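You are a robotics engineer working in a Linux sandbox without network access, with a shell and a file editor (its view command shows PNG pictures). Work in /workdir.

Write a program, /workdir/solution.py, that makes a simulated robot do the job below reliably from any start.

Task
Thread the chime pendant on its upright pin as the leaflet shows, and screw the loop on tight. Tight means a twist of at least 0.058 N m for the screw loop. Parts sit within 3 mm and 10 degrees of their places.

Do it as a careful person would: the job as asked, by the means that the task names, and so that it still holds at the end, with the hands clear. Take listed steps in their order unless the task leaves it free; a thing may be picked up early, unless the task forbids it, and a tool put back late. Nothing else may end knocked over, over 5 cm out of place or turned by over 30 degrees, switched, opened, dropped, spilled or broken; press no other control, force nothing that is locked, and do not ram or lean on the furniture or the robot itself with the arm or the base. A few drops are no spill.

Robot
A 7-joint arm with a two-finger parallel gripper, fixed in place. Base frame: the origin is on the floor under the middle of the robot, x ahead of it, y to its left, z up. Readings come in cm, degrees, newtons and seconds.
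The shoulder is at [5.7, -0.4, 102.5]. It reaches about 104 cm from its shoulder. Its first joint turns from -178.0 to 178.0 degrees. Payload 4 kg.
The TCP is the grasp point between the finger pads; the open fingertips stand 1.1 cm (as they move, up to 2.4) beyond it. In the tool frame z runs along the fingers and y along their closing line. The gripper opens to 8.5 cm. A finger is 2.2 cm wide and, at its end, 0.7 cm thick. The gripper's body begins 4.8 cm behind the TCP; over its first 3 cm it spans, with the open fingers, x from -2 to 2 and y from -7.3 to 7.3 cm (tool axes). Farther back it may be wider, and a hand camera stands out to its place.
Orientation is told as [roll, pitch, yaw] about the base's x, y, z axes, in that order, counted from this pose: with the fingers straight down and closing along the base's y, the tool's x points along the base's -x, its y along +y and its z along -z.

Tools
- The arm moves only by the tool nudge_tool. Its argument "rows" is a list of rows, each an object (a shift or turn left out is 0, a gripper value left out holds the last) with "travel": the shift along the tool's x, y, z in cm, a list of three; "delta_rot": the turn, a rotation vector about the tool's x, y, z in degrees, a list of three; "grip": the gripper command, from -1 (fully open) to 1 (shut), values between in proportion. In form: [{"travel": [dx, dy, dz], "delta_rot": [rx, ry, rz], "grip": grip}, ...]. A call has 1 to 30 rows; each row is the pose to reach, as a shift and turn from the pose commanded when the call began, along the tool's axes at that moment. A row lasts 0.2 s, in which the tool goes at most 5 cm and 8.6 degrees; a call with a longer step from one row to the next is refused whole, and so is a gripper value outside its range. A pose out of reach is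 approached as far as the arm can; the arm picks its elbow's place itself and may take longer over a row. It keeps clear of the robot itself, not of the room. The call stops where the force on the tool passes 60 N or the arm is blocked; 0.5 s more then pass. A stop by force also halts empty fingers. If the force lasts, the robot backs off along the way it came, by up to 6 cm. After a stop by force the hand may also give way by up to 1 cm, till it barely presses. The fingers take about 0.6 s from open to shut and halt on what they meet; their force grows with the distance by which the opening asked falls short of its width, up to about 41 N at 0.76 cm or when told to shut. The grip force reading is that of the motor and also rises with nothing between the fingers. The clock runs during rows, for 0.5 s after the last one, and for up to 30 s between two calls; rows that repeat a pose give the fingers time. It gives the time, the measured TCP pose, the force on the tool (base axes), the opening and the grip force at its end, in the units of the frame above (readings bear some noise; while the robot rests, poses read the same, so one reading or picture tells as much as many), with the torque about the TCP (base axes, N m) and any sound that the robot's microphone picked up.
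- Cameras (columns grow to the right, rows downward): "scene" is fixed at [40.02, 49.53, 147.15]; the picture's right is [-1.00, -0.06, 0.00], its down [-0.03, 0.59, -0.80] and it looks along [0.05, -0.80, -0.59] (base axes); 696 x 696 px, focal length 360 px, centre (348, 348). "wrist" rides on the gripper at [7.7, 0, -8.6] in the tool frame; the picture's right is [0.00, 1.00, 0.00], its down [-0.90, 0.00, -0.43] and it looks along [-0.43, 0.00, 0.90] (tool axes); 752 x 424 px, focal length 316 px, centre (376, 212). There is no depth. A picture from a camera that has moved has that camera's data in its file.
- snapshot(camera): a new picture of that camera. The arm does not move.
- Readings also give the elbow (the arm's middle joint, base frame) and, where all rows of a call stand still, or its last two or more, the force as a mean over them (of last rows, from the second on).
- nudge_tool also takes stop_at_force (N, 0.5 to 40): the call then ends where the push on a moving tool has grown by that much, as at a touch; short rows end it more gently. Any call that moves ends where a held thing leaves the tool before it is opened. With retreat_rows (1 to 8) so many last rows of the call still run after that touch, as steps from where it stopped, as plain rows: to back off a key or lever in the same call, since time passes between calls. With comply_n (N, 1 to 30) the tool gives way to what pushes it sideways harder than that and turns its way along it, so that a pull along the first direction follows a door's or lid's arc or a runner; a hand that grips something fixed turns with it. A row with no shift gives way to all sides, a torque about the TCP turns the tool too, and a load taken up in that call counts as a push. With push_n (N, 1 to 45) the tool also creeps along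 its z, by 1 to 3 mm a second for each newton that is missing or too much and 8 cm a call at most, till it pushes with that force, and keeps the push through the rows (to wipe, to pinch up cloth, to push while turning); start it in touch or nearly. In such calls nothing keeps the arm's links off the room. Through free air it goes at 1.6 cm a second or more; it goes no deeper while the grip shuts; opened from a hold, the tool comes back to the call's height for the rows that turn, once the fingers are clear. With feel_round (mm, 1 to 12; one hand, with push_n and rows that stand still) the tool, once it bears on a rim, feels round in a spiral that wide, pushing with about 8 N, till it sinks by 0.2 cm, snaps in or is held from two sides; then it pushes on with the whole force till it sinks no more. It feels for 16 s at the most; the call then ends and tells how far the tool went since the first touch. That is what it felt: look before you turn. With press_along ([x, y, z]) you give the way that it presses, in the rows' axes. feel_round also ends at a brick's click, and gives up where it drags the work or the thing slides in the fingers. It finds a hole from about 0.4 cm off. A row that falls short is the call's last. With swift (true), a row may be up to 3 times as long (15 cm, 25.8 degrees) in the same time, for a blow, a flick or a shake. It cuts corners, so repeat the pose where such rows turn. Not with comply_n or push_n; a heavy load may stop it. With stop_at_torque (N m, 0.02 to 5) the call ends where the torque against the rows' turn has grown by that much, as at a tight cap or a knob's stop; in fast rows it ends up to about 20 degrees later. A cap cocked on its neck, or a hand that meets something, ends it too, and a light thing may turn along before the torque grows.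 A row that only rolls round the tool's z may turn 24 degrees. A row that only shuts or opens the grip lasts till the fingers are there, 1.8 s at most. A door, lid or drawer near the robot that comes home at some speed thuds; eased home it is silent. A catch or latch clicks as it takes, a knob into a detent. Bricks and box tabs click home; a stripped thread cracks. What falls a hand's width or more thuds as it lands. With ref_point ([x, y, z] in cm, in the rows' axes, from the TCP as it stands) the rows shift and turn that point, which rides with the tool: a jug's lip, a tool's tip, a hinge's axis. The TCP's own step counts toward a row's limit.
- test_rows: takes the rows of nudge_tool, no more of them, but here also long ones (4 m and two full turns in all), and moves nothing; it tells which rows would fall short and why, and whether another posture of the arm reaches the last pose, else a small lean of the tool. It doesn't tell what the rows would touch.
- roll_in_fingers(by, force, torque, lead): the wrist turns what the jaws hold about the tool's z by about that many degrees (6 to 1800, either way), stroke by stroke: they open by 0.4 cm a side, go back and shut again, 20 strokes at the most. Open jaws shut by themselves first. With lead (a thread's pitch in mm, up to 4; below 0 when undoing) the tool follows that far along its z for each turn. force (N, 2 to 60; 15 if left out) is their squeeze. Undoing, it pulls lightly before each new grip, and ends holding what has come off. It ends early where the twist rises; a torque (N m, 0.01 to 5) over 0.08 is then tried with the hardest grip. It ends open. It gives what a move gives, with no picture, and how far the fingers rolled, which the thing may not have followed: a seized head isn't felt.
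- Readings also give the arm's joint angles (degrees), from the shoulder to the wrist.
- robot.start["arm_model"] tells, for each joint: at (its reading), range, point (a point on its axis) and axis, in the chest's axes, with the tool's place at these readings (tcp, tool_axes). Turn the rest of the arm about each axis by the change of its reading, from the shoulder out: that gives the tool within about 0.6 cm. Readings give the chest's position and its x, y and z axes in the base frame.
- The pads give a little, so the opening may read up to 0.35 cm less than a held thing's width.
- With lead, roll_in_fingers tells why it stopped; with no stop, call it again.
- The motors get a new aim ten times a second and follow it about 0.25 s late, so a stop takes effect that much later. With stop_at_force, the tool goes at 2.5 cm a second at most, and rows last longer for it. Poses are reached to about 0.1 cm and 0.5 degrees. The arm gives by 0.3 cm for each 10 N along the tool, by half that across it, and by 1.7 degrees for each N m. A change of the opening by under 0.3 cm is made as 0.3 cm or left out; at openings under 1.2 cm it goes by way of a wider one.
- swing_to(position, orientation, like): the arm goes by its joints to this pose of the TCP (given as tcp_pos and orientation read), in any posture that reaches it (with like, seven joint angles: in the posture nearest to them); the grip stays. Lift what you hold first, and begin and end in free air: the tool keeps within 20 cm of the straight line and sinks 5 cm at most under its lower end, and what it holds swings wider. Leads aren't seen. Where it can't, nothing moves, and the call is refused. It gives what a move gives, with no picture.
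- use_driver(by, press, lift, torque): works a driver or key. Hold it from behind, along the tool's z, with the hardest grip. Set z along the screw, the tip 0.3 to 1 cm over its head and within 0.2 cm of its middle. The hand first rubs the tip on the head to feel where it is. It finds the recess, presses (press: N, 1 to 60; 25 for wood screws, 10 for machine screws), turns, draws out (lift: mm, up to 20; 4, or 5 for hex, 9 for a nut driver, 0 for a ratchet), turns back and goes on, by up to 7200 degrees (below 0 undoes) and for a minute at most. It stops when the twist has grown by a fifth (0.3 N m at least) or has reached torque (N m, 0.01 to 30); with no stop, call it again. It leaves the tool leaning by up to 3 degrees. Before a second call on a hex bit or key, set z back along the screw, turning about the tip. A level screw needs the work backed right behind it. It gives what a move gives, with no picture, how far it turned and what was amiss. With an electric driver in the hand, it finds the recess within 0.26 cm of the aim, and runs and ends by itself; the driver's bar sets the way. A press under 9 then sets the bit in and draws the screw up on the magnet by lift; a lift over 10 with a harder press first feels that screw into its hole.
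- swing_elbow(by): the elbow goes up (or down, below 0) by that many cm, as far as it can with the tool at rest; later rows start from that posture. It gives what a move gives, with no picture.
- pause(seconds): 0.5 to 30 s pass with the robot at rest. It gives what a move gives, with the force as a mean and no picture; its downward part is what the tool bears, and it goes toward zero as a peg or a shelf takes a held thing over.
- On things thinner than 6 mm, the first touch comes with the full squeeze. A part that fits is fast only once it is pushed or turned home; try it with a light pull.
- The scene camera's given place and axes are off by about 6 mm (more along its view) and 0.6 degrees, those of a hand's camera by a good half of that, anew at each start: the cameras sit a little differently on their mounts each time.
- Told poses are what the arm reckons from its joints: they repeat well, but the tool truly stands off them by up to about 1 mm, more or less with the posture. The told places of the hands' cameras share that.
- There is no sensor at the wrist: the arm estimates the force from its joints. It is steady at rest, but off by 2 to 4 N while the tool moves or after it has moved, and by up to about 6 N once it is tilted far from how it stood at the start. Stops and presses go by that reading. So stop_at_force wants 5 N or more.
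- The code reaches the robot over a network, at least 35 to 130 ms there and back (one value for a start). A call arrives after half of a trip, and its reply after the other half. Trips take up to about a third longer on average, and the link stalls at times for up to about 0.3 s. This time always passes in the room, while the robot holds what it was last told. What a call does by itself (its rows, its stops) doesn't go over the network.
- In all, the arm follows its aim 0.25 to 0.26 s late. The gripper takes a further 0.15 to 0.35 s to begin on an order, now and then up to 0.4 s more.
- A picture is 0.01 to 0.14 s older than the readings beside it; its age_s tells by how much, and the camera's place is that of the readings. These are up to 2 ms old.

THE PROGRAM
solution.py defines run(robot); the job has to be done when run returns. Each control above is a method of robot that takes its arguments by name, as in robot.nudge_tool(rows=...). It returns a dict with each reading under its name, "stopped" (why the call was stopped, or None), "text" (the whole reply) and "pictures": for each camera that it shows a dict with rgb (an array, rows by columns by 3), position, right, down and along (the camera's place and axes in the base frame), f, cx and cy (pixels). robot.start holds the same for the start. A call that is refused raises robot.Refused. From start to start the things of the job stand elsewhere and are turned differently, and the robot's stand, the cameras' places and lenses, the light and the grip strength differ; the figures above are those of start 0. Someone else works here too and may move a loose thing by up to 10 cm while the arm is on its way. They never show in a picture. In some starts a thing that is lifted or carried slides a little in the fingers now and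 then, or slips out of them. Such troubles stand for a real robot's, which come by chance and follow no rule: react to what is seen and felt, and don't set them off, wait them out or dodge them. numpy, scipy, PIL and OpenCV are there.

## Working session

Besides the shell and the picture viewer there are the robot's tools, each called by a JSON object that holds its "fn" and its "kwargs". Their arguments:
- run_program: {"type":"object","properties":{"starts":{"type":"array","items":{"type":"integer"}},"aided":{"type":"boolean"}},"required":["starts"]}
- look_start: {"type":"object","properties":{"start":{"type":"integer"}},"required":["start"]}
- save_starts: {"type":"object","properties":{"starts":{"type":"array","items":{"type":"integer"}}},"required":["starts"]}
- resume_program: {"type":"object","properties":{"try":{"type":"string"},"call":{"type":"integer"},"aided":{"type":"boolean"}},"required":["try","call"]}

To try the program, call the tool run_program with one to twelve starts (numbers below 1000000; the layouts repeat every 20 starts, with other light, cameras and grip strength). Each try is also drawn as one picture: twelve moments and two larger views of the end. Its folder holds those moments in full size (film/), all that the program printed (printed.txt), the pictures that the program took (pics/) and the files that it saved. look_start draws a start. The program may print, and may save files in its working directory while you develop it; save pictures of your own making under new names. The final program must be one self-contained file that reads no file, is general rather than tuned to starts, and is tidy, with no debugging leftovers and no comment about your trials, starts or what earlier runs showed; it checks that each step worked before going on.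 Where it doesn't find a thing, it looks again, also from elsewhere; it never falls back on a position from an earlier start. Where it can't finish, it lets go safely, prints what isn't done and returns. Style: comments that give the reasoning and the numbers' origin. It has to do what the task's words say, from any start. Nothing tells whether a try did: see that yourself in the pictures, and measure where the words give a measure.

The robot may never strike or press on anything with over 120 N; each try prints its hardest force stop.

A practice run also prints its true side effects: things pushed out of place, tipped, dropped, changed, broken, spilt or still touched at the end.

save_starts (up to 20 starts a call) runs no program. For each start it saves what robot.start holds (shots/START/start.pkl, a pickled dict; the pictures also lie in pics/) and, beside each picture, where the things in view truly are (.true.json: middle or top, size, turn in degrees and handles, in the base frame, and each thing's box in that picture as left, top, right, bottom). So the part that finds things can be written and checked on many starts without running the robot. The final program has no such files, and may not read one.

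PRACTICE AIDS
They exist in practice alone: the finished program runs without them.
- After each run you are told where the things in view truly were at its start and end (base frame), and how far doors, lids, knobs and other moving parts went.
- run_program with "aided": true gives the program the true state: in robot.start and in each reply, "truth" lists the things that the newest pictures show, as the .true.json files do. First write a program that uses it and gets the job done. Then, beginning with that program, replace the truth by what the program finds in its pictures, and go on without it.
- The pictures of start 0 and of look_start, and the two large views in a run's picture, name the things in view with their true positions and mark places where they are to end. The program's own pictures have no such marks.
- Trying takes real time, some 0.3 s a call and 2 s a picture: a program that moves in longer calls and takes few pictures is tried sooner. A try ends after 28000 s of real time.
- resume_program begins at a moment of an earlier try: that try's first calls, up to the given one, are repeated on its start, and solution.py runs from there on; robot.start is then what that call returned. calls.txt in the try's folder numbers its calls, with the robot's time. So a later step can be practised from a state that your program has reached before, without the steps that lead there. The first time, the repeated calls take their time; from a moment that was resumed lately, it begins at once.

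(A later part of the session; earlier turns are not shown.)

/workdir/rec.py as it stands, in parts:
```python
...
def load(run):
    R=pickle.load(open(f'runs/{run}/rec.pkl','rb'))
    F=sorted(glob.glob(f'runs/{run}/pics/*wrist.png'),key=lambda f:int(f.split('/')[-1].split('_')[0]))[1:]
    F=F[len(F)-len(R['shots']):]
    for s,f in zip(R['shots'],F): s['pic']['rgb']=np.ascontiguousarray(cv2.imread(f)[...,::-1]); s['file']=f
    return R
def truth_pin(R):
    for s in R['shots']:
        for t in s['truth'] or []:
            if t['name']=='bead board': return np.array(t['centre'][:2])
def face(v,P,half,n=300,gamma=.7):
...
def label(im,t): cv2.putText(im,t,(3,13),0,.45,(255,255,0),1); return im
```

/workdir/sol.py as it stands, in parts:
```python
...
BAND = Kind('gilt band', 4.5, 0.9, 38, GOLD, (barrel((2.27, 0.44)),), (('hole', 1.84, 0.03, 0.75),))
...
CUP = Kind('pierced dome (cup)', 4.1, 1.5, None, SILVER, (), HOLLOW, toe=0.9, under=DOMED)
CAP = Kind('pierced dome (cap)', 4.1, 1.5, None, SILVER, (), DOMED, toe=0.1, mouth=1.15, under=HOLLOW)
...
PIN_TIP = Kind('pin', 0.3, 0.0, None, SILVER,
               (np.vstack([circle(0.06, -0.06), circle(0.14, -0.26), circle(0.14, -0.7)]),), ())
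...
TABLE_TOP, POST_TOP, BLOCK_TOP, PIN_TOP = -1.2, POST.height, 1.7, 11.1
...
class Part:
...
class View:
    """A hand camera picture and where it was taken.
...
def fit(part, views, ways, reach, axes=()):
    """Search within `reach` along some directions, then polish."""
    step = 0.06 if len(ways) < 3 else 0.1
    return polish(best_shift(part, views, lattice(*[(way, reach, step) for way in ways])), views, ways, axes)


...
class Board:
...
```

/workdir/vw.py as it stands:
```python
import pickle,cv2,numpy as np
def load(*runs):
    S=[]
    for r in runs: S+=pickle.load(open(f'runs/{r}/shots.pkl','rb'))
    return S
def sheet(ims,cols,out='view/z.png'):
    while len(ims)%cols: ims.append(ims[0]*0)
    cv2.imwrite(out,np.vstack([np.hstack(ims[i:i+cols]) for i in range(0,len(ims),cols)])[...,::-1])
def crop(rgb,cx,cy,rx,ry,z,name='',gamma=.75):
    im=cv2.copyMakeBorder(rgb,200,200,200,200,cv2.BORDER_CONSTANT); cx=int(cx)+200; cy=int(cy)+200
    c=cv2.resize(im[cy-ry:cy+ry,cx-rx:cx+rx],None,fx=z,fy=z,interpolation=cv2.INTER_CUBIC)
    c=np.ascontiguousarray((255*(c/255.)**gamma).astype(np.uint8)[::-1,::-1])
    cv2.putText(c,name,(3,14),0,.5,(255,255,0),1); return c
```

View /workdir/view/z.png

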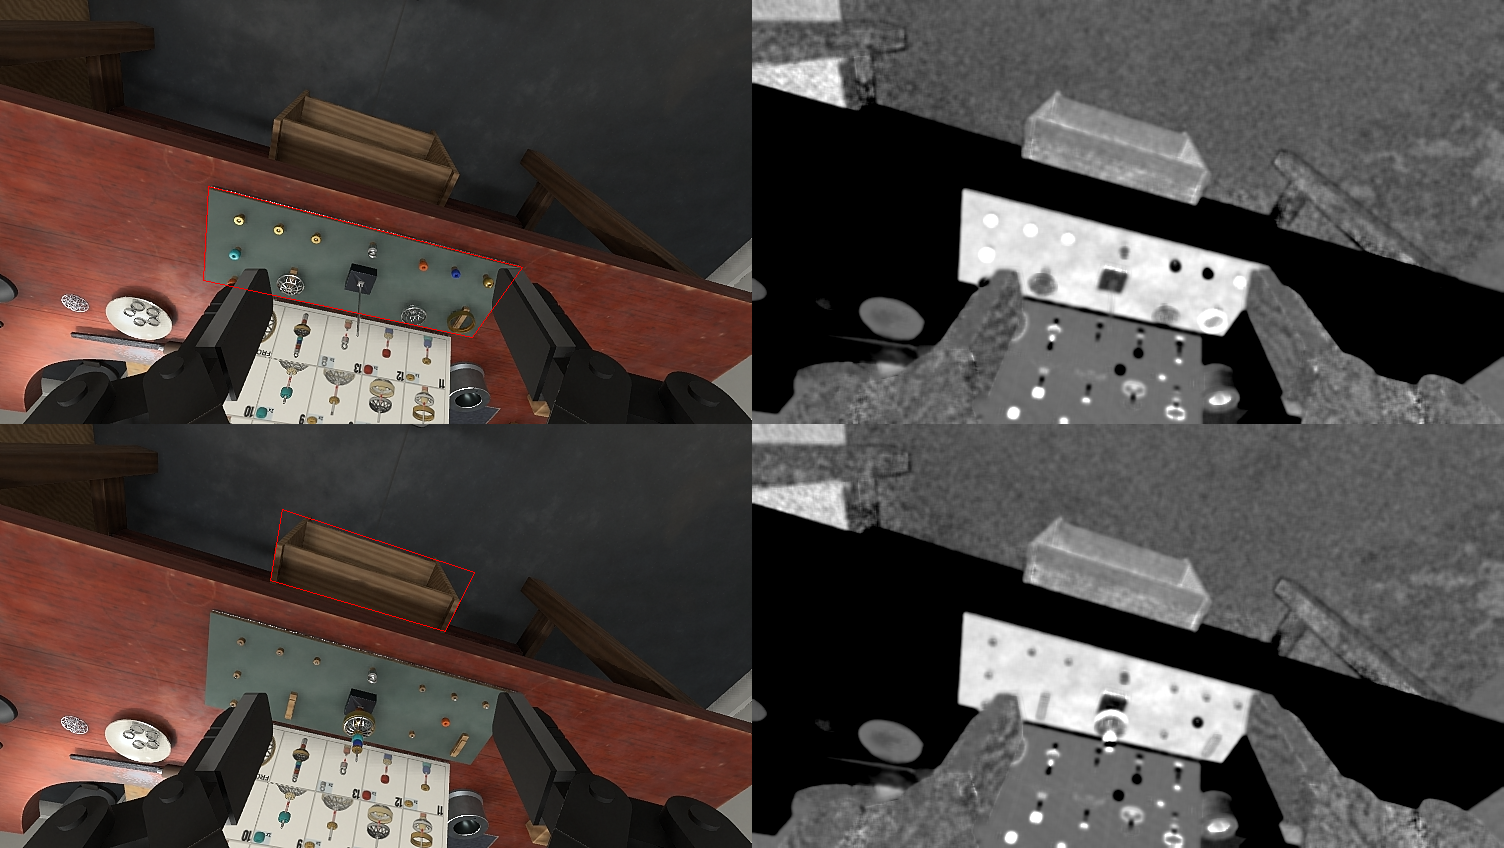

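```bash
cd /workdir && grep -m2 "stop 29[24]" runs/023_start43/log.txt | cut -c100-; tail -n +4 runs/023_start42/log.txt | head -9 | cut -c1-200; cat > u10.py <<'E'
import sys
from sol import *
from rec import *
R=load('023_start42'); b=Board(*R['board']); ims=[]; last={}
for s in R['shots']:
    for t in s['truth']:
        if t['name'] in('pendant leaflet','gilt band','pendant pin','bead board') or t['name']=='pierced dome' and t['tilt']<90:
            k=(t['centre'],t['tilt'])
            if last.get(t['name'])!=k: print(s['call'],s['name'][:30],t['name'],k)
            last[t['name']]=k
    if s['step']==5 and s['call']<175 and 'pick' not in s['name'] or s['step']==4 and 'seated' in s['name']:
        v=View(s['pic'],R['mount'],R['drift'],b.balance); im,to=face(v,np.array([60.5,0,97]),4,n=300); ims.append(label(im,f"{s['call']} {s['name'][13:40]}"))
sheet(ims,4)
E
python u10.py
```

```text
56 stopped in row 12: the force on the tool passed its limit at
56 stopped in row 3: the force on the tool passed its limit at 
plan 0.3 20 0 0.0 hover d dome (cup) [ 0.01 -0.02] 1.65 grip [0.02 0.04 2.41] 1.04 4.06 18 slide 0.00 pitch 0 tip [-0.   -0.03  0.  ] 1.23 slide 0.00 slide 0.00 seat 0.08 1.52 True
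plan 0.3 20 0 0.0 hover chime ball [ 0.05 -0.04] 1.74 hole 0.99 0 [0. 0. 1.] grip [0.04 0.08 2.07] 1.05 1.57 18 slide 0.00 pitch 0 tip [ 0.02 -0.01  0.  ] 1.17 slide 0.00 slide -0.02 seat 0.07 1.47 Tr
plan 0.3 20 0 0.0 hover gilt band [ 0.01 -0.05] 2.43 grip [-0.01  0.03  1.84] 2.15 4.51 17 slide 0.00 pitch 0 tip [ 0.08 -0.05  0.  ] 1.23 slide 0.00 slide 0.00 seat 0.12 1.06 True
plan 0.3 20 0 0.0 hover d dome (cap) [ 0.   -0.01] 1.52 grip [-0.01  0.01  1.61] 1.04 4.06 17 slide 0.00 pitch 0 tip [ 0.04 -0.02  0.  ] 1.21 slide 0.00 slide 0.00 seat 0.28 0.16 True
seat 0.09 0.37 True
seat -0.17 0.29 False
seat 0.54 0.27 True
  short 206 [ 60.  -15.9 119.7] [ 58.69 -15.19 118.98] [-0.6, -0.5, 25.8] [-17.3, 39.8, -5.5, 21.7, 4.1, 117.8, -139.1]
  short 220 [ 60.2  15.  119.7] [ 59.    14.92 119.99] [-1.3, -2.6, 70.4] [16.2, 38.8, 6.6, 21.3, -6.5, 117.5, -123.9]
4 picture<overview gilt band ([64.5, 18.5, 92.3], 0)
4 picture<overview pierced dome ([64.5, -10.0, 92.6], 0)
4 picture<overview pendant pin ([60.5, 0.0, 96.8], 0)
4 picture<overview bead board ([60.5, 0.0, 91.4], 0)
4 picture<overview pendant leaflet ([79.5, 1.4, 102.0], 0)
117 picture<view<slide_down<add pendant pin ([60.6, 0.0, 96.8], 1)
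128 picture<view<pick<add gilt band ([64.5, 18.5, 92.4], 1)
134 picture<view<thread<add gilt band ([60.5, 0.0, 107.7], 1)
134 picture<view<thread<add pendant pin ([60.5, 0.0, 96.8], 1)
137 picture<view<thread<add gilt band ([60.7, 0.0, 102.2], 1)
139 picture<view<slide_down<add gilt band ([60.7, 0.0, 96.3], 1)
139 picture<view<slide_down<add pendant pin ([60.6, 0.0, 96.8], 1)
142 picture<view<seated<add gilt band ([60.8, 0.0, 96.3], 6)
142 picture<view<seated<add pendant pin ([60.5, 0.0, 96.8], 0)
151 picture<view<pick<add gilt band ([60.8, 0.0, 96.3], 7)
151 picture<view<pick<add pierced dome ([64.5, -10.0, 92.7], 0)
157 picture<view<thread<add pierced dome ([60.5, 0.1, 107.6], 0)
161 picture<view<thread<add pierced dome ([60.5, 0.0, 101.4], 0)
163 picture<view<slide_down<add gilt band ([60.7, 0.0, 96.3], 4)
163 picture<view<slide_down<add pierced dome ([60.4, 0.1, 97.6], 1)
163 picture<view<slide_down<add pendant pin ([60.5, 0.0, 96.7], 0)
166 picture<view<seated<add gilt band ([60.5, 0.0, 96.3], 2)
166 picture<view<seated<add pierced dome ([60.4, 0.0, 97.3], 12)
166 picture<view<seated<add pendant pin ([60.5, 0.0, 96.8], 0)
```

View /workdir/view/z.png

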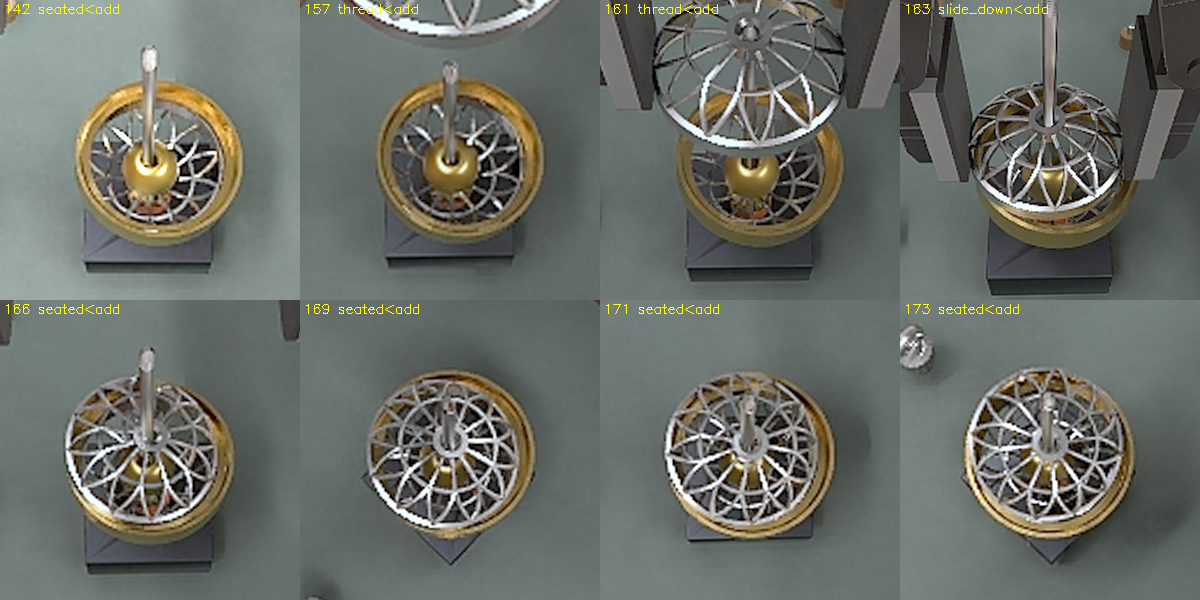

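```bash
cd /workdir && cat > u11.py <<'E'
import sys,glob
from sol import *
from rec import *
for d in sorted(glob.glob('runs/02[23]*/rec.pkl')):
    run=d.split('/')[1]; R=load(run); b=Board(*R['board']); tp=truth_pin(R); out=run
    if b.z<85: continue
    for step,kind,below,foot in ((4,BAND,CUP,3.4),(5,CAP,BAND,4.5)):
        S=[s for s in R['shots'] if s['step']==step]
        T=[s for s in S if 'thread' in s['name']][-2:]; D=[s for s in S if 'slide_down' in s['name']]
        if not D: continue
        v=View(T[0]['pic'],R['mount'],R['drift'],b.balance)
        tip=fit(Part(PIN_TIP,np.r_[tp,b.z+PIN_TOP],np.eye(3)),[v],(X,Y),0.3); rim=fit(Part(below,np.r_[tp,b.z+foot+below.height/2],np.eye(3)),[v],(X,Y),0.3)
        p0=np.array(R['calls'][T[1]['call']-3][3]['tcp_pos']); p1=np.array(D[-1]['last']['tcp_pos'])
        out+=f' | rim-tip {(rim.centre-tip.centre)[:2]} {rim.score:.1f} drift {(p1-p0)[:2]}'
    print(out)
E
python u11.py; grep -h "gilt band" runs/02[23]*/log.txt | grep -o "seat.*" | tr '\n' ';';  grep -h "(cap)" runs/02[23]*/log.txt | grep -o "seat.*" | tr '\n' ';'
```

```text
022_start12 | rim-tip [0.04 0.05] 1.6 drift [-0.02  0.03] | rim-tip [-0.01  0.06] 2.4 drift [ 0.06 -0.02]
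022_start23 | rim-tip [0.06 0.06] 1.6 drift [-0.02 -0.04] | rim-tip [-0.02  0.05] 2.4 drift [ 0.05 -0.02]
022_start28 | rim-tip [-0.09  0.09] 1.5 drift [-0.01  0.02] | rim-tip [0.01 0.02] 2.4 drift [0. 0.]
022_start3 | rim-tip [-0.01  0.09] 1.7 drift [ 0.   -0.04] | rim-tip [-0.03  0.11] 2.4 drift [-0.01 -0.09]
022_start30 | rim-tip [-0.01  0.08] 1.6 drift [-0.02 -0.03] | rim-tip [0.01 0.11] 2.4 drift [ 0.02 -0.05]
022_start35
023_start35 | rim-tip [-0.01 -0.05] 1.5 drift [-0.02  0.04] | rim-tip [-0.05  0.07] 2.4 drift [0.01 0.01]
023_start41 | rim-tip [0.01 0.08] 1.5 drift [ 0.03 -0.02] | rim-tip [0.   0.12] 2.4 drift [0.01 0.  ]
023_start42 | rim-tip [-0.11  0.07] 1.7 drift [ 0.02 -0.04] | rim-tip [0.22 0.06] 2.3 drift [-0.05  0.06]
023_start44 | rim-tip [0.01 0.06] 1.7 drift [ 0.04 -0.04] | rim-tip [-0.03  0.08] 2.4 drift [-0.05  0.03]
023_start45 | rim-tip [0.04 0.08] 1.8 drift [ 0.04 -0.01] | rim-tip [0.03 0.03] 2.4 drift [0.04 0.02]
seat -0.01 2.33 True;seat -0.02 2.38 True;seat -0.03 2.21 True;seat 0.15 2.3 True;seat 0.12 2.28 True;seat 0.07 2.33 True;seat 0.2 2.24 True;seat 0.12 1.06 True;seat 0.26 2.4 True;seat -0.01 2.31 True;seat -0.09 2.34 True;seat -0.1 1.34 True;seat -0.07 1.12 True;seat -0.16 1.15 True;seat 0.17 0.98 True;seat 0.05 1.11 True;seat -0.01 1.13 True;seat 0.16 0.98 True;seat 0.28 0.16 True;seat 0.07 0.97 True;seat -0.06 0.76 True;seat -0.11 1.29 True;
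```

```bash
cd /workdir && wc -l p1_vision.py p2_arm.py p3_job.py && cat mk.sh && cat p1_vision.py
```

```text
  585 p1_vision.py
  166 p2_arm.py
  494 p3_job.py
 1245 total
#!/bin/sh
cd /workdir
cat p1_vision.py p2_arm.py p3_job.py > sol.py
if [ "$1" = clean ]; then cat sol.py > solution.py; else cat sol.py dbg.py > solution.py; fi
if [ "$1" = drop ]; then sed "s/__DROPS__/$2/; s/__SEED__/${3:-0}/; s/__MAXROW__/${4:-30}/" drop.py >> solution.py; fi
python -c "import solution" && wc -l solution.py
"""Thread the chime pendant on its upright pin and screw the loop on tight.

The hand camera does all the finding. It is first calibrated from a few views of
the bead board. Each part is then found by fitting its outline to the pictures,
gripped from above, aimed at the pin's tip as both appear in one picture, slid
down the pin, and checked in its place. A part that slides in the fingers is set
down and gripped anew; one that falls is looked for, and stood up if it lies.

Lengths are in cm and angles in degrees, in the base frame unless said otherwise.
"""
import contextlib
import itertools
from dataclasses import dataclass, replace

import cv2
import numpy as np
from scipy.optimize import least_squares, minimize
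from scipy.sparse import coo_matrix
from scipy.sparse.csgraph import connected_components
from scipy.spatial.transform import Rotation

X, Y, Z = np.eye(3)


class Failure(Exception):
    """The job can't go on; the text says why."""


class Mishap(Exception):
    """A try at a step went wrong, but the step can be begun anew."""


def length(v):
    return np.linalg.norm(v, axis=-1)


def unit(v):
    return v / length(v)[..., None]


def apart(a, b):
    """Distance between points as seen from above."""
    return length(np.asarray(a)[..., :2] - np.asarray(b)[..., :2])


def at_height(point, z):
    return np.array([point[0], point[1], z])


def turn(axis, angle):
    return Rotation.from_rotvec(np.multiply(axis, angle), degrees=True).as_matrix()


def angle_between(a, b):
    return np.degrees(np.arccos(np.clip(a @ b, -1, 1)))


def lattice(*spans):
    """All sums of steps along some directions; a span is (direction, reach, step)."""
    lines = [np.arange(-round(reach / step), round(reach / step) + 1)[:, None] * step * np.asarray(way)
             for way, reach, step in spans]
    return np.array([sum(steps) for steps in itertools.product(*lines)])


# ------------------------------------------------------------------ the kit

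def circle(radius, height, n=36):
    t = np.arange(n) * 2 * np.pi / n
    return np.c_[radius * np.cos(t), radius * np.sin(t), np.full(n, height)]


def barrel(*profile):
    """Points of a turned body that is alike at both ends, from (radius, height) pairs."""
    return np.vstack([circle(r, side * h) for r, h in profile for side in (1, -1)])


@dataclass(frozen=True, eq=False)
class Kind:
    """A kind of part. Its own frame has the origin in its middle and z along its hole.

    The outlines were measured in calibrated close-up pictures of the parts.
    """
    name: str
    width: float
    height: float
    hue: float            # degrees on the colour wheel; None for silver
    tint: tuple           # weights of R, G and B under which it stands out from the felt
    bodies: tuple         # sets of points whose hulls make its silhouette; none for open work
    rings: tuple          # circular edges seen from above: (style, radius, height, weight)
    toe: float = 0.1      # how far above its foot the fingertips take it
    mouth: float = 0.0    # how far above its foot the hole begins
    under: tuple = None   # its rings as seen from below, where those differ

    @property
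    def wide(self):
        return self.width > 3

    @property
    def symmetric(self):
        """Whether it may go on the pin either end first."""
        return self.under is None and self is not LOOP


def bead(name, radius, half, hue, tint):
    body = barrel((radius - 0.12, half), (radius - 0.035, half / 2), (radius - 0.015, 0))
    return Kind(name, 2 * radius, 2 * half, hue, tint, (body,), (('hole', 0.195, half - 0.11, 0.25),))


GOLD, SILVER = (0.5, 0.5, -1), (0, 0, 1)
CARNELIAN = bead('carnelian bead', 0.65, 0.45, 18, (1, -0.5, -0.5))
LAPIS = bead('lapis bead', 0.65, 0.45, 229, (-0.5, -0.5, 1))
TURQUOISE = bead('turquoise bead', 0.75, 0.5, 184, (-1, 0.5, 0.5))
SPACER = Kind('fluted spacer', 1.4, 0.5, 43, (0.5, 0.5, -0.8),
              (np.vstack([circle(0.62, 0.25), circle(0.53, -0.19)]),), (('hole', 0.23, 0.11, 0.25),), toe=0.0)
BALL = Kind('chime ball', 1.6, 1.4, 41, GOLD, (barrel((0.41, 0.7), (0.56, 0.53), (0.7, 0.28), (0.76, 0)),),
            (('hole', 0.195, 0.57, 0.25),), toe=0.35)
BAND = Kind('gilt band', 4.5, 0.9, 38, GOLD, (barrel((2.27, 0.44)),), (('hole', 1.84, 0.03, 0.75),))
# Cup and cap are the same pierced dome, hollow side up and down: rim, middle ring and hub.
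# The fingers take it by its rim, which is 0.5 tall.
HOLLOW = (('wire', 1.99, 0.70, 1.0), ('wire', 1.26, -0.42, 0.5),
          ('disc', 0.455, -0.37, 0.2), ('hole', 0.27, -0.37, 0.1))
DOMED = (('wire', 2.0, -0.24, 1.0), ('wire', 1.26, 0.43, 0.5),
         ('disc', 0.455, 0.71, 0.2), ('hole', 0.22, 0.71, 0.1))
CUP = Kind('pierced dome (cup)', 4.1, 1.5, None, SILVER, (), HOLLOW, toe=0.9, under=DOMED)
CAP = Kind('pierced dome (cap)', 4.1, 1.5, None, SILVER, (), DOMED, toe=0.1, mouth=1.15, under=HOLLOW)
# The loop's barrel mirrors the felt, so only its shoulder and its eye show.
EYE = np.vstack([circle(0.6, side)[:, [0, 2, 1]] + [0, 0, 0.55] for side in (0.05, -0.05)])
LOOP = Kind('screw loop', 1.3, 2.3, None, SILVER, (circle(0.6, -0.42), EYE), (), toe=0.2)
# The bright thread at the pin's end, with the origin at its point.
PIN_TIP = Kind('pin', 0.3, 0.0, None, SILVER,
               (np.vstack([circle(0.06, -0.06), circle(0.14, -0.26), circle(0.14, -0.7)]),), ())

# The wooden posts that the parts stand on; an empty one looks much like a gilt part.
POST = Kind('post', 0.9, 0.7, 32, GOLD, (barrel((0.45, 0.35)),), ())
LOOK_ALIKES = (SPACER, BALL, POST)

# Heights above the board's felt. The pin stands on a square block in the board's middle.
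TABLE_TOP, POST_TOP, BLOCK_TOP, PIN_TOP = -1.2, POST.height, 1.7, 11.1
BOARD_SIZE, FELT_SIZE, BLOCK_SIZE = (17, 46), (16.5, 45.5), 4
FELT_COLOUR = np.array([0.91, 1.02, 0.98])    # R, G and B in white light

# The leaflet's steps: the part, the height of its foot on the pin, and how far above that it is
# let go. The fingers don't fit into the cup or the band, hence the larger gaps of ball and cap.
LEAFLET = [(CARNELIAN, 2.0, 0.1), (SPACER, 2.9, 0.1), (CUP, 3.4, 0.15), (BALL, 3.8, 0.9),
           (BAND, 4.5, 0.2), (CAP, 5.1, 0.3), (SPACER, 6.6, 0.15), (TURQUOISE, 7.1, 0.15),
           (LAPIS, 8.1, 0.15), (SPACER, 9.0, 0.15), (CARNELIAN, 9.5, 0.15), (LOOP, 10.4, 0.0)]


@dataclass(eq=False)
class Part:
    kind: Kind
    centre: np.ndarray
    rot: np.ndarray
    score: float = 0.0

    @property
    def tilt(self):
        return angle_between(self.rot[:, 2], Z)

    @property
    def spin(self):
        return np.degrees(np.arctan2(self.rot[1, 0], self.rot[0, 0]))

    @property
    def upright(self):
        """A bead rests on an end or on its side, so a moderate tilt is only an error of the fit."""
        return self.tilt < (6 if self.kind.wide else 15 if self.kind is BALL else 45)

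    @property
    def overturned(self):
        return self.kind.wide and self.tilt > 100

    @property
    def bottom(self):
        return self.centre[2] - (self.kind.height * abs(self.rot[2, 2]) + self.kind.width * length(self.rot[:2, 2])) / 2

    def point(self, height):
        """The point of its axis so far above its foot."""
        return self.centre + self.rot[:, 2] * (height - self.kind.height / 2)

    def rims(self):
        """Points on the ends of the cylinder that holds it."""
        return self.centre + barrel((self.kind.width / 2, self.kind.height / 2)) @ self.rot.T

    def moved(self, origin, rot):
        """The part as it is placed by a frame in which it is given."""
        return replace(self, centre=origin + rot @ self.centre, rot=rot @ self.rot)

    def relative(self, origin, rot):
        return self.moved(-origin @ rot, rot.T)


# ------------------------------------------------------------------ pictures

FINGER_ROW = 250    # picture rows from here on may show the fingers


class View:
    """A hand camera picture and where it was taken.

    mount corrects the told place: a shift and a turn in the camera's own axes. drift is the
    constant by which the camera's told place and the told TCP disagree; balance the colour gains.
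    """

    def __init__(self, picture, mount=np.zeros(6), drift=np.zeros(3), balance=np.ones(3)):
        axes = Rotation.from_matrix(np.array([picture[k] for k in ('right', 'down', 'along')]).T).as_matrix()
        self.eye = np.array(picture['position']) - drift + axes @ mount[:3]
        self.rot = axes @ turn(mount[3:], 1)
        self.f = picture['f']
        self.middle = np.array([picture['cx'], picture['cy']]) - 0.5    # pixel centres
        self.rgb, self.fields = np.float32(picture['rgb'] * balance), {}

    def pixel(self, points):
        q = (points - self.eye) @ self.rot
        return q[..., :2] / np.maximum(q[..., 2:], 0.1) * self.f + self.middle

    def ray(self, pixels):
        return unit(np.c_[(pixels - self.middle) / self.f, np.ones(len(pixels))] @ self.rot.T)

    def shows(self, points, margin=2):
        """Whether points lie in the part of the picture that the fingers never cover."""
        uv = self.pixel(points)
        return ((uv > margin) & (uv < np.array([self.rgb.shape[1], FINGER_ROW]) - margin)).all(-1)

    def plan(self, image, points):
        """An image of this view laid onto a grid of points; NaN where they aren't shown."""
        uv = self.pixel(points).astype(np.float32)
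        return np.where(self.shows(points), cv2.remap(image, uv, None, cv2.INTER_LINEAR), np.nan)

    def edges(self, tint, pixels):
        """The gradient of a tint at some pixels, scaled so that any clear edge gives about 1."""
        if tint not in self.fields:
            grey = cv2.GaussianBlur(self.rgb @ np.float32(tint), (0, 0), 0.6)
            slope = np.dstack([cv2.Scharr(grey, -1, 1, 0), cv2.Scharr(grey, -1, 0, 1)])
            power = (slope ** 2).sum(2)
            grain = 9 * np.median(power)    # three times the usual slope is still noise
            self.fields[tint] = slope / np.sqrt(cv2.GaussianBlur(power, (0, 0), 2.5) + grain)[..., None]
        return cv2.remap(self.fields[tint], pixels.astype(np.float32), None, cv2.INTER_LINEAR)


def calibrate(pictures):
    """The camera's mounting error, under which all rays to each feature meet, and the points where they do."""
    sift = cv2.SIFT_create(1200, contrastThreshold=0.012, enable_precise_upscale=True)
    found = [sift.detectAndCompute(cv2.cvtColor(p['rgb'], cv2.COLOR_RGB2GRAY), None) for p in pictures]
    pixels = [np.array([k.pt for k in keys]) for keys, _ in found]
    first = np.cumsum([0] + [len(p) for p in pixels])
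    views = [View(p) for p in pictures]
    links = []
    for i, j in itertools.combinations(range(len(views)), 2):
        pairs = np.array([(a.queryIdx, a.trainIdx)
                          for a, b in cv2.BFMatcher().knnMatch(found[i][1], found[j][1], k=2)
                          if a.distance < 0.75 * b.distance], int).reshape(-1, 2)
        a, b = pixels[i][pairs[:, 0]], pixels[j][pairs[:, 1]]
        across = np.cross(views[i].ray(a), views[j].ray(b))
        near = np.abs(across @ (views[i].eye - views[j].eye)) < 2 * length(across)
        links.append((pairs + first[[i, j]])[near & (length(a - b) > 4)])    # the fingers stand still
    links = np.vstack(links)
    graph = coo_matrix((np.ones(len(links)), links.T), shape=(first[-1], first[-1]))
    track = connected_components(graph, directed=False)[1]
    camera, pixels = np.repeat(np.arange(len(views)), np.diff(first)), np.vstack(pixels)

    def meet(mount, use):
        """For each ray, the point that is nearest to all of its track, and by how many pixels it misses that."""
        views = [View(p, mount) for p in pictures]
        rays = np.vstack([v.ray(pixels[use & (camera == i)]) for i, v in enumerate(views)])
        eyes = np.array([v.eye for v in views])[camera[use]]
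        index = np.unique(track[use], return_inverse=True)[1]
        square = np.eye(3) - rays[:, :, None] * rays[:, None]
        a, b = np.zeros((index.max() + 1, 3, 3)), np.zeros((index.max() + 1, 3, 1))
        np.add.at(a, index, square)
        np.add.at(b, index, square @ eyes[:, :, None])
        points = np.linalg.solve(a + 1e-9 * np.eye(3), b)[index, :, 0]
        return points, (unit(points - eyes) - rays) * views[0].f

    mount, long = np.zeros(6), np.bincount(track)[track] >= 3
    for limit in (25, 4, 1.5, 1):    # pixels; false matches drop out as the fit closes in
        use = long & ~np.isin(track, track[long][length(meet(mount, long)[1]) > limit])
        if use.sum() < 150:
            raise Failure('the hand camera could not be calibrated')
        # The error is told to be some 0.4 cm and 0.4 degrees, which serves as a weak prior.
        mount = least_squares(lambda m: np.r_[meet(m, use)[1].ravel(), m / 0.4], mount,
                              loss='soft_l1', f_scale=limit / 4).x
    return mount, np.unique(meet(mount, use)[0], axis=0)


# ------------------------------------------------------------------ fitting outlines

CLEAR = 0.7    # a part's own outline scores 1 to 2; on bare felt, outlines stay under 0.4
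SURE = 1.1     # and on the edges of some other thing, under this


def outward(curve):
    """Outward normals of a closed curve of pixels."""
    ahead = np.roll(curve, -1, 0) - np.roll(curve, 1, 0)
    normals = np.c_[ahead[:, 1], -ahead[:, 0]] / (length(ahead)[:, None] + 1e-9)
    return normals * np.sign(((curve - curve.mean(0)) * normals).sum())


def outline(part, view):
    """Pixels on the part's edges, and the weighted directions in which its tint falls off there."""
    kind, rot, rings = part.kind, part.rot, part.kind.rings
    sight = view.eye - part.centre
    facing = unit(sight) @ rot[:, 2]
    if facing < 0 and rings:
        rot, rings = rot * [1, -1, -1], kind.under or rings
    pixels, normals = [], []
    for body in kind.bodies:
        hull = cv2.convexHull(view.pixel(part.centre + body @ rot.T).astype(np.float32))[:, 0]
        hull = np.vstack([hull, hull[:1]]).astype(float)
        run = np.r_[0, np.cumsum(length(np.diff(hull, axis=0)))]
        steps = np.arange(48) / 48 * run[-1]
        curve = np.c_[np.interp(steps, run, hull[:, 0]), np.interp(steps, run, hull[:, 1])]
        pixels.append(curve)
        normals.append(outward(curve) / len(curve))
    for style, radius, height, weight in rings:
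        curve = view.pixel(part.centre + circle(radius, height, 48 if radius > 1 else 16) @ rot.T)
        out = outward(curve)
        if style == 'wire':    # two edges; with the blur they lie 0.08 to either side
            half = 0.082 * view.f / length(sight)
            pixels += [curve + half * out, curve - half * out]
            normals += [out * weight / len(curve) / 2, -out * weight / len(curve) / 2]
        else:    # seen edge-on, a ring closes up
            pixels.append(curve)
            normals.append(out * (weight if style == 'disc' else -weight) * min(1, 2 * abs(facing)) / len(curve))
    return np.vstack(pixels), np.vstack(normals)


def agreement(part, views, shifts=np.zeros((1, 3))):
    """How well the pictures' edges follow the part's outline, for each small shift of it."""
    total = 0
    for view in views:
        pixels, normals = outline(part, view)
        moved = view.pixel(part.centre + shifts) - view.pixel(part.centre)
        total = total - (view.edges(part.kind.tint, pixels + moved[:, None]) * normals).sum((1, 2))
    return total / len(views)


def best_shift(part, views, shifts):
    scores = agreement(part, views, shifts)
    return replace(part, centre=part.centre + shifts[scores.argmax()], score=scores.max())


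def polish(part, views, ways, axes=()):
    """The best pose nearby, shifting along `ways` and turning about its own `axes` only."""
    ways, axes = np.reshape(ways, (-1, 3)), np.reshape(axes, (-1, 3))
    count = len(ways) + len(axes)

    def posed(x):    # one unit moves the outline by about a pixel
        return replace(part, centre=part.centre + 0.05 * x[:len(ways)] @ ways,
                       rot=part.rot @ turn(x[len(ways):] @ axes, 6 / part.kind.width))

    best = minimize(lambda x: -agreement(posed(x), views)[0], np.zeros(count), method='Nelder-Mead',
                    options=dict(initial_simplex=np.vstack([np.zeros(count), np.eye(count)]),
                                 xatol=0.05, fatol=1e-3))
    return replace(posed(best.x), score=-best.fun)


def fit(part, views, ways, reach, axes=()):
    """Search within `reach` along some directions, then polish."""
    step = 0.06 if len(ways) < 3 else 0.1
    return polish(best_shift(part, views, lattice(*[(way, reach, step) for way in ways])), views, ways, axes)


def by_hole(ball, view):
    """The ball turned as its hole shows; its outline is too round to tell that.

    The hole is a small dark spot. It scores 0.3 to 1, the shade between highlights about 0.1.
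    """
    rots = Rotation.from_euler('yz', list(itertools.product(range(0, 91, 3), range(0, 360, 3))), True).as_matrix()
    size = int(0.9 * view.f / length(view.eye - ball.centre)) | 1
    dark = cv2.morphologyEx(np.log(view.rgb[..., :2].sum(2) + 20), cv2.MORPH_BLACKHAT,
                            cv2.getStructuringElement(cv2.MORPH_ELLIPSE, (size, size)))
    facing = rots[:, :, 2] @ unit(view.eye - ball.centre)
    hole = np.vstack([circle(0.07, 0.6, 4), circle(0.16, 0.6, 8)])
    pixels = view.pixel(ball.centre + np.sign(facing)[:, None, None] * (hole @ rots.transpose(0, 2, 1)))
    scores = np.minimum(np.abs(facing), 0.5) * cv2.remap(dark, np.float32(pixels), None, cv2.INTER_LINEAR).mean(1)
    best = scores.argmax()
    return replace(ball, rot=rots[best] * ([1, 1, 1] if facing[best] > 0 else [1, -1, -1]), score=scores[best])


# ------------------------------------------------------------------ finding things

def grid(centre, half, step):
    """A level square grid of points."""
    line = np.arange(-half, half + step / 2, step)
    return centre + line[:, None, None] * X + line[None, :, None] * Y


def blend(plans):
    """The mean of several views' plans; 0 where none shows the place."""
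    return np.nansum(plans, 0) / np.maximum(np.isfinite(plans).sum(0), 1)


@dataclass
class Board:
    centre: np.ndarray    # on the felt
    yaw: float            # of its short axis, which points away from the robot
    balance: np.ndarray   # colour gains that give the felt its daylight colour

    @property
    def z(self):
        return self.centre[2]

    def local(self, points):
        return (points - self.centre) @ turn(Z, self.yaw)

    def margin(self, points):
        """How far points lie inside the board's edge."""
        return (np.array(BOARD_SIZE) / 2 - np.abs(self.local(points)[..., :2])).min(-1)

    def ground(self, points):
        """The height of what a thing would rest on at some points: block, felt or table."""
        on_block = np.abs(self.local(points)[..., :2]).max(-1) < BLOCK_SIZE / 2
        return self.z + np.select([on_block, self.margin(points) > 0], [BLOCK_TOP, 0], TABLE_TOP)


def find_board(view):
    """The green felt of the bead board, or None if it isn't wholly in view.

    Its outline is cast onto a level plane; the known size then gives the distance.
    """
    smooth = cv2.blur(view.rgb, (5, 5)) + 1
    green = smooth[..., 1] / np.sqrt(smooth[..., 0] * smooth[..., 2])    # hardly minds warm or cold light
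    for level in (1.03, 1.05, 1.015, 1.07, 1.0, 1.09):    # grey gives about 0.99, the felt 0.08 more
        mask = cv2.morphologyEx(np.uint8(green > level), cv2.MORPH_OPEN, np.ones((5, 5)))
        for contour in cv2.findContours(mask, cv2.RETR_EXTERNAL, cv2.CHAIN_APPROX_SIMPLE)[0]:
            pixels = contour[:, 0]
            if cv2.contourArea(contour) < 8000 or pixels.min() < 2 or (pixels + 2 >= mask.shape[::-1]).any():
                continue
            rays = view.ray(pixels)
            flat = np.float32(rays[:, :2] / -rays[:, 2:])
            middle, size, yaw = cv2.minAreaRect(flat)
            depth = FELT_SIZE[1] / max(size)
            if abs(min(size) * depth - FELT_SIZE[0]) < 1.2 and cv2.contourArea(flat) > 0.85 * np.prod(size):
                inside = cv2.drawContours(np.zeros_like(mask), [contour], 0, 1, cv2.FILLED)
                colour = np.median(smooth[inside > 0], axis=0)
                return Board(view.eye + depth * np.array([*middle, -1]),
                             (yaw + (90 if size[0] > size[1] else 0) + 90) % 180 - 90,
                             FELT_COLOUR * colour.mean() / colour)
    return None


def showing(views, point, radius):
    """The six nearest views that show all of a ball of that radius about a point."""
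    views = [v for v in views if v.shows(point, radius * v.f / length(v.eye - point))]
    return sorted(views, key=lambda v: length(v.eye - point))[:6]


def find_leaflet(features, board):
    """Points all over the leaflet, which leans back behind the board; its print gives most features there."""
    x, y, z = board.local(features).T
    on = (x > BOARD_SIZE[0] / 2) & (x < 25) & (np.abs(y) < BOARD_SIZE[1] / 2) & (z > 1)
    if on.sum() < 20:
        return np.empty((0, 3))
    plane = least_squares(lambda p: (p[0] + p[1] * y + p[2] * z - x)[on], [10, 0, 0.5], loss='cauchy', f_scale=0.2).x
    y, z = np.mgrid[y[on].min() - 2:y[on].max() + 2:0.7, TABLE_TOP:22:0.7].reshape(2, -1)
    return board.centre + np.c_[plane[0] + plane[1] * y + plane[2] * z, y, z] @ turn(Z, -board.yaw)


def find_pin(views, board):
    """The pin's tip, from the views that show it against the felt; against paper it looks dark."""
    def behind(view):
        return guess + (guess - view.eye) * PIN_TOP / (view.eye[2] - guess[2])

    guess = board.centre + PIN_TOP * Z
    views = showing([v for v in views if board.margin(behind(v)) > 1], guess, 0)
    if len(views) < 2:
        return None
    tip = fit(Part(PIN_TIP, guess, np.eye(3)), views, (X, Y), 0.8)
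    return tip if tip.score > 0.4 else None    # it is only three pixels wide from here


def colour_spots(kind, views, board):
    """The places on and around the board that stand out most by a kind's colour."""
    step = 0.2
    points = grid(board.centre, 34, step)
    points[..., 2] = board.ground(points) + (POST_TOP + kind.height) / 2
    plans = []
    for view in views:
        hue, saturation, value = cv2.split(cv2.cvtColor(view.rgb, cv2.COLOR_RGB2HSV))
        light = value / (cv2.medianBlur(np.uint8(np.minimum(value, 255)), 61) + np.float32(5))    # against the surroundings
        if kind.hue is None:
            colour = np.clip(light - 1.1, 0, 0.5) * (saturation < 0.25)
        else:
            off = (hue - kind.hue + 180) % 360 - 180
            colour = np.exp(-(off / 13) ** 2) * np.clip(saturation - 0.2, 0, 0.3) * np.minimum(light, 1.5)
        plans.append(view.plan(np.float32(colour), points))
    colour, cells = blend(plans), kind.width / step
    amount = cv2.GaussianBlur(colour, (0, 0), 0.45 * cells) - cv2.GaussianBlur(colour, (0, 0), 0.9 * cells)
    peaks = (amount == cv2.dilate(amount, np.ones((int(cells) | 1,) * 2))) & (amount > 0.003)
    # The leaflet stands close behind the board, so little room is searched on that side.
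    peaks &= (board.margin(points) > -10) & (board.local(points)[..., 0] < BOARD_SIZE[0] / 2 + 1)
    spots = points[peaks][np.argsort(-amount[peaks])]
    return [*spots[board.margin(spots) > 0][:12], *spots[board.margin(spots) <= 0][:4]]


def stances(kind, fallen):
    """The ways in which a part may stand, or also lie once it has fallen."""
    tilts = [0]
    if fallen:
        tilts += [15, 30, 50, 150, 165, 180] if kind.under else [15, 30] if kind is BAND else [45, 90]
    spins = range(0, 180, 30) if kind is LOOP else [0]
    return [turn(Z, way) @ turn(Y, tilt) @ turn(Z, spin) for tilt in tilts
            for way in (range(0, 360, 30) if tilt % 180 else [0]) for spin in spins]


def has_colour(part, views):
    """Whether the pictures show the kind's colour just inside the part's outline."""
    samples = []
    for view in views:
        pixels, normals = outline(part, view)
        inside = np.float32([pixels - 2 * unit(normals)])
        samples.append(cv2.remap(view.rgb, inside, None, cv2.INTER_LINEAR))
    hue, saturation, _ = cv2.cvtColor(np.median(np.hstack(samples), 1, keepdims=True), cv2.COLOR_RGB2HSV)[0, 0]
    if part.kind.hue is None:
        return saturation < 0.2
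    return saturation > 0.2 and abs((hue - part.kind.hue + 180) % 360 - 180) < 12    # gold to carnelian is 24


def examine(kind, views, spot, fallen):
    """The best fit of a kind of part near a spot, or None if there is no such part."""
    views = showing(views, spot, kind.width / 2)
    if len(views) < 2:
        return None
    shifts = lattice((X, 0.6, 0.12), (Y, 0.6, 0.12), (Z, 1.8 if fallen else 0.75, 0.15))
    tries = sorted((best_shift(Part(kind, spot, rot), views, shifts) for rot in stances(kind, fallen)),
                   key=lambda p: -p.score)[:3]
    axes = ([X, Y] if fallen else []) + ([Z] if kind is LOOP else [])
    part = max((polish(p, views, (X, Y, Z), axes) for p in tries), key=lambda p: p.score)
    if part.tilt > 90 and kind.symmetric:
        part.rot = part.rot * [1, -1, -1]
    return part if part.score > CLEAR and has_colour(part, views) else None


def find_parts(kinds, views, board, known, fallen=False):
    """A part for each of the kinds, as far as they are found, apart from the known things."""
    def free(kind, spot, others):    # a small outline may fit on a wide part, but not the other way round
        return all(apart(spot, p.centre) > 0.4 * (kind.width + p.kind.width)
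                   for p in others if p.kind.wide or not kind.wide)

    def genuine(part):    # a thing's own outline fits it best
        rivals = [examine(kind, views, part.centre, fallen and kind is not POST)
                  for kind in LOOK_ALIKES if part.kind in LOOK_ALIKES and kind is not part.kind]
        return all(p.score < part.score or apart(p.centre, part.centre) > 0.6 for p in rivals if p)

    fits = [examine(kind, views, spot, fallen) for kind in dict.fromkeys(kinds)
            for spot in colour_spots(kind, views, board) if free(kind, spot, known)]
    wanted, found = list(kinds), []
    for part in sorted(filter(None, fits), key=lambda p: -p.score):
        if part.kind in wanted and free(part.kind, part.centre, known + found) and genuine(part):
            wanted.remove(part.kind)
            found.append(part)
    return found


def rested(part, views, board):
    """The part set exactly on what it rests on, since those heights are known better than its own."""
    kind, views = part.kind, showing(views, part.centre, 0)
    if part.upright:
        part = replace(part, rot=turn(Z, part.spin))
    elif kind.wide:
        return part
    levels = np.unique([*board.ground(part.centre + circle(0.5, 0, 8)), board.z + POST_TOP])
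    heights = levels + (kind.height if part.upright else kind.width) / 2
    tries = [fit(replace(part, centre=at_height(part.centre, z)), views, (X, Y), 0.4)
             for z in heights if views and abs(z - part.centre[2]) < 0.55]
    return max(tries, key=lambda p: p.score, default=part)


def slide(part, before, after):
    """How far a held part has moved between two views, across the line of sight.

    The camera rides with the hand, so the part's edges should stay at the same pixels.
    """
    hull = cv2.convexHull(np.int32(np.round(outline(part, before)[0])))
    mask = cv2.dilate(cv2.fillConvexPoly(np.zeros(before.rgb.shape[:2], np.uint8), hull, 1), np.ones((3, 3)))
    pixels = np.argwhere(mask)[:, ::-1]
    pattern = before.edges(part.kind.tint, pixels[None])[0]
    strong = np.argsort(-length(pattern))[:len(pixels) // 3]
    sight, distance = unit(part.centre - before.eye), length(part.centre - before.eye)
    points = before.eye + before.ray(pixels[strong]) * distance
    across = unit(np.cross(sight, before.rot[:, 0]))    # the jaws allow no shift along their own line
    steps = lattice(([1, 0], 1.0, 0.02), ([0, 1], 0.4, 0.2))
    moved = before.pixel(points + (steps @ [across, sight])[:, None])
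    return steps[(after.edges(part.kind.tint, moved) * pattern[strong]).sum((1, 2)).argmax(), 0]
```

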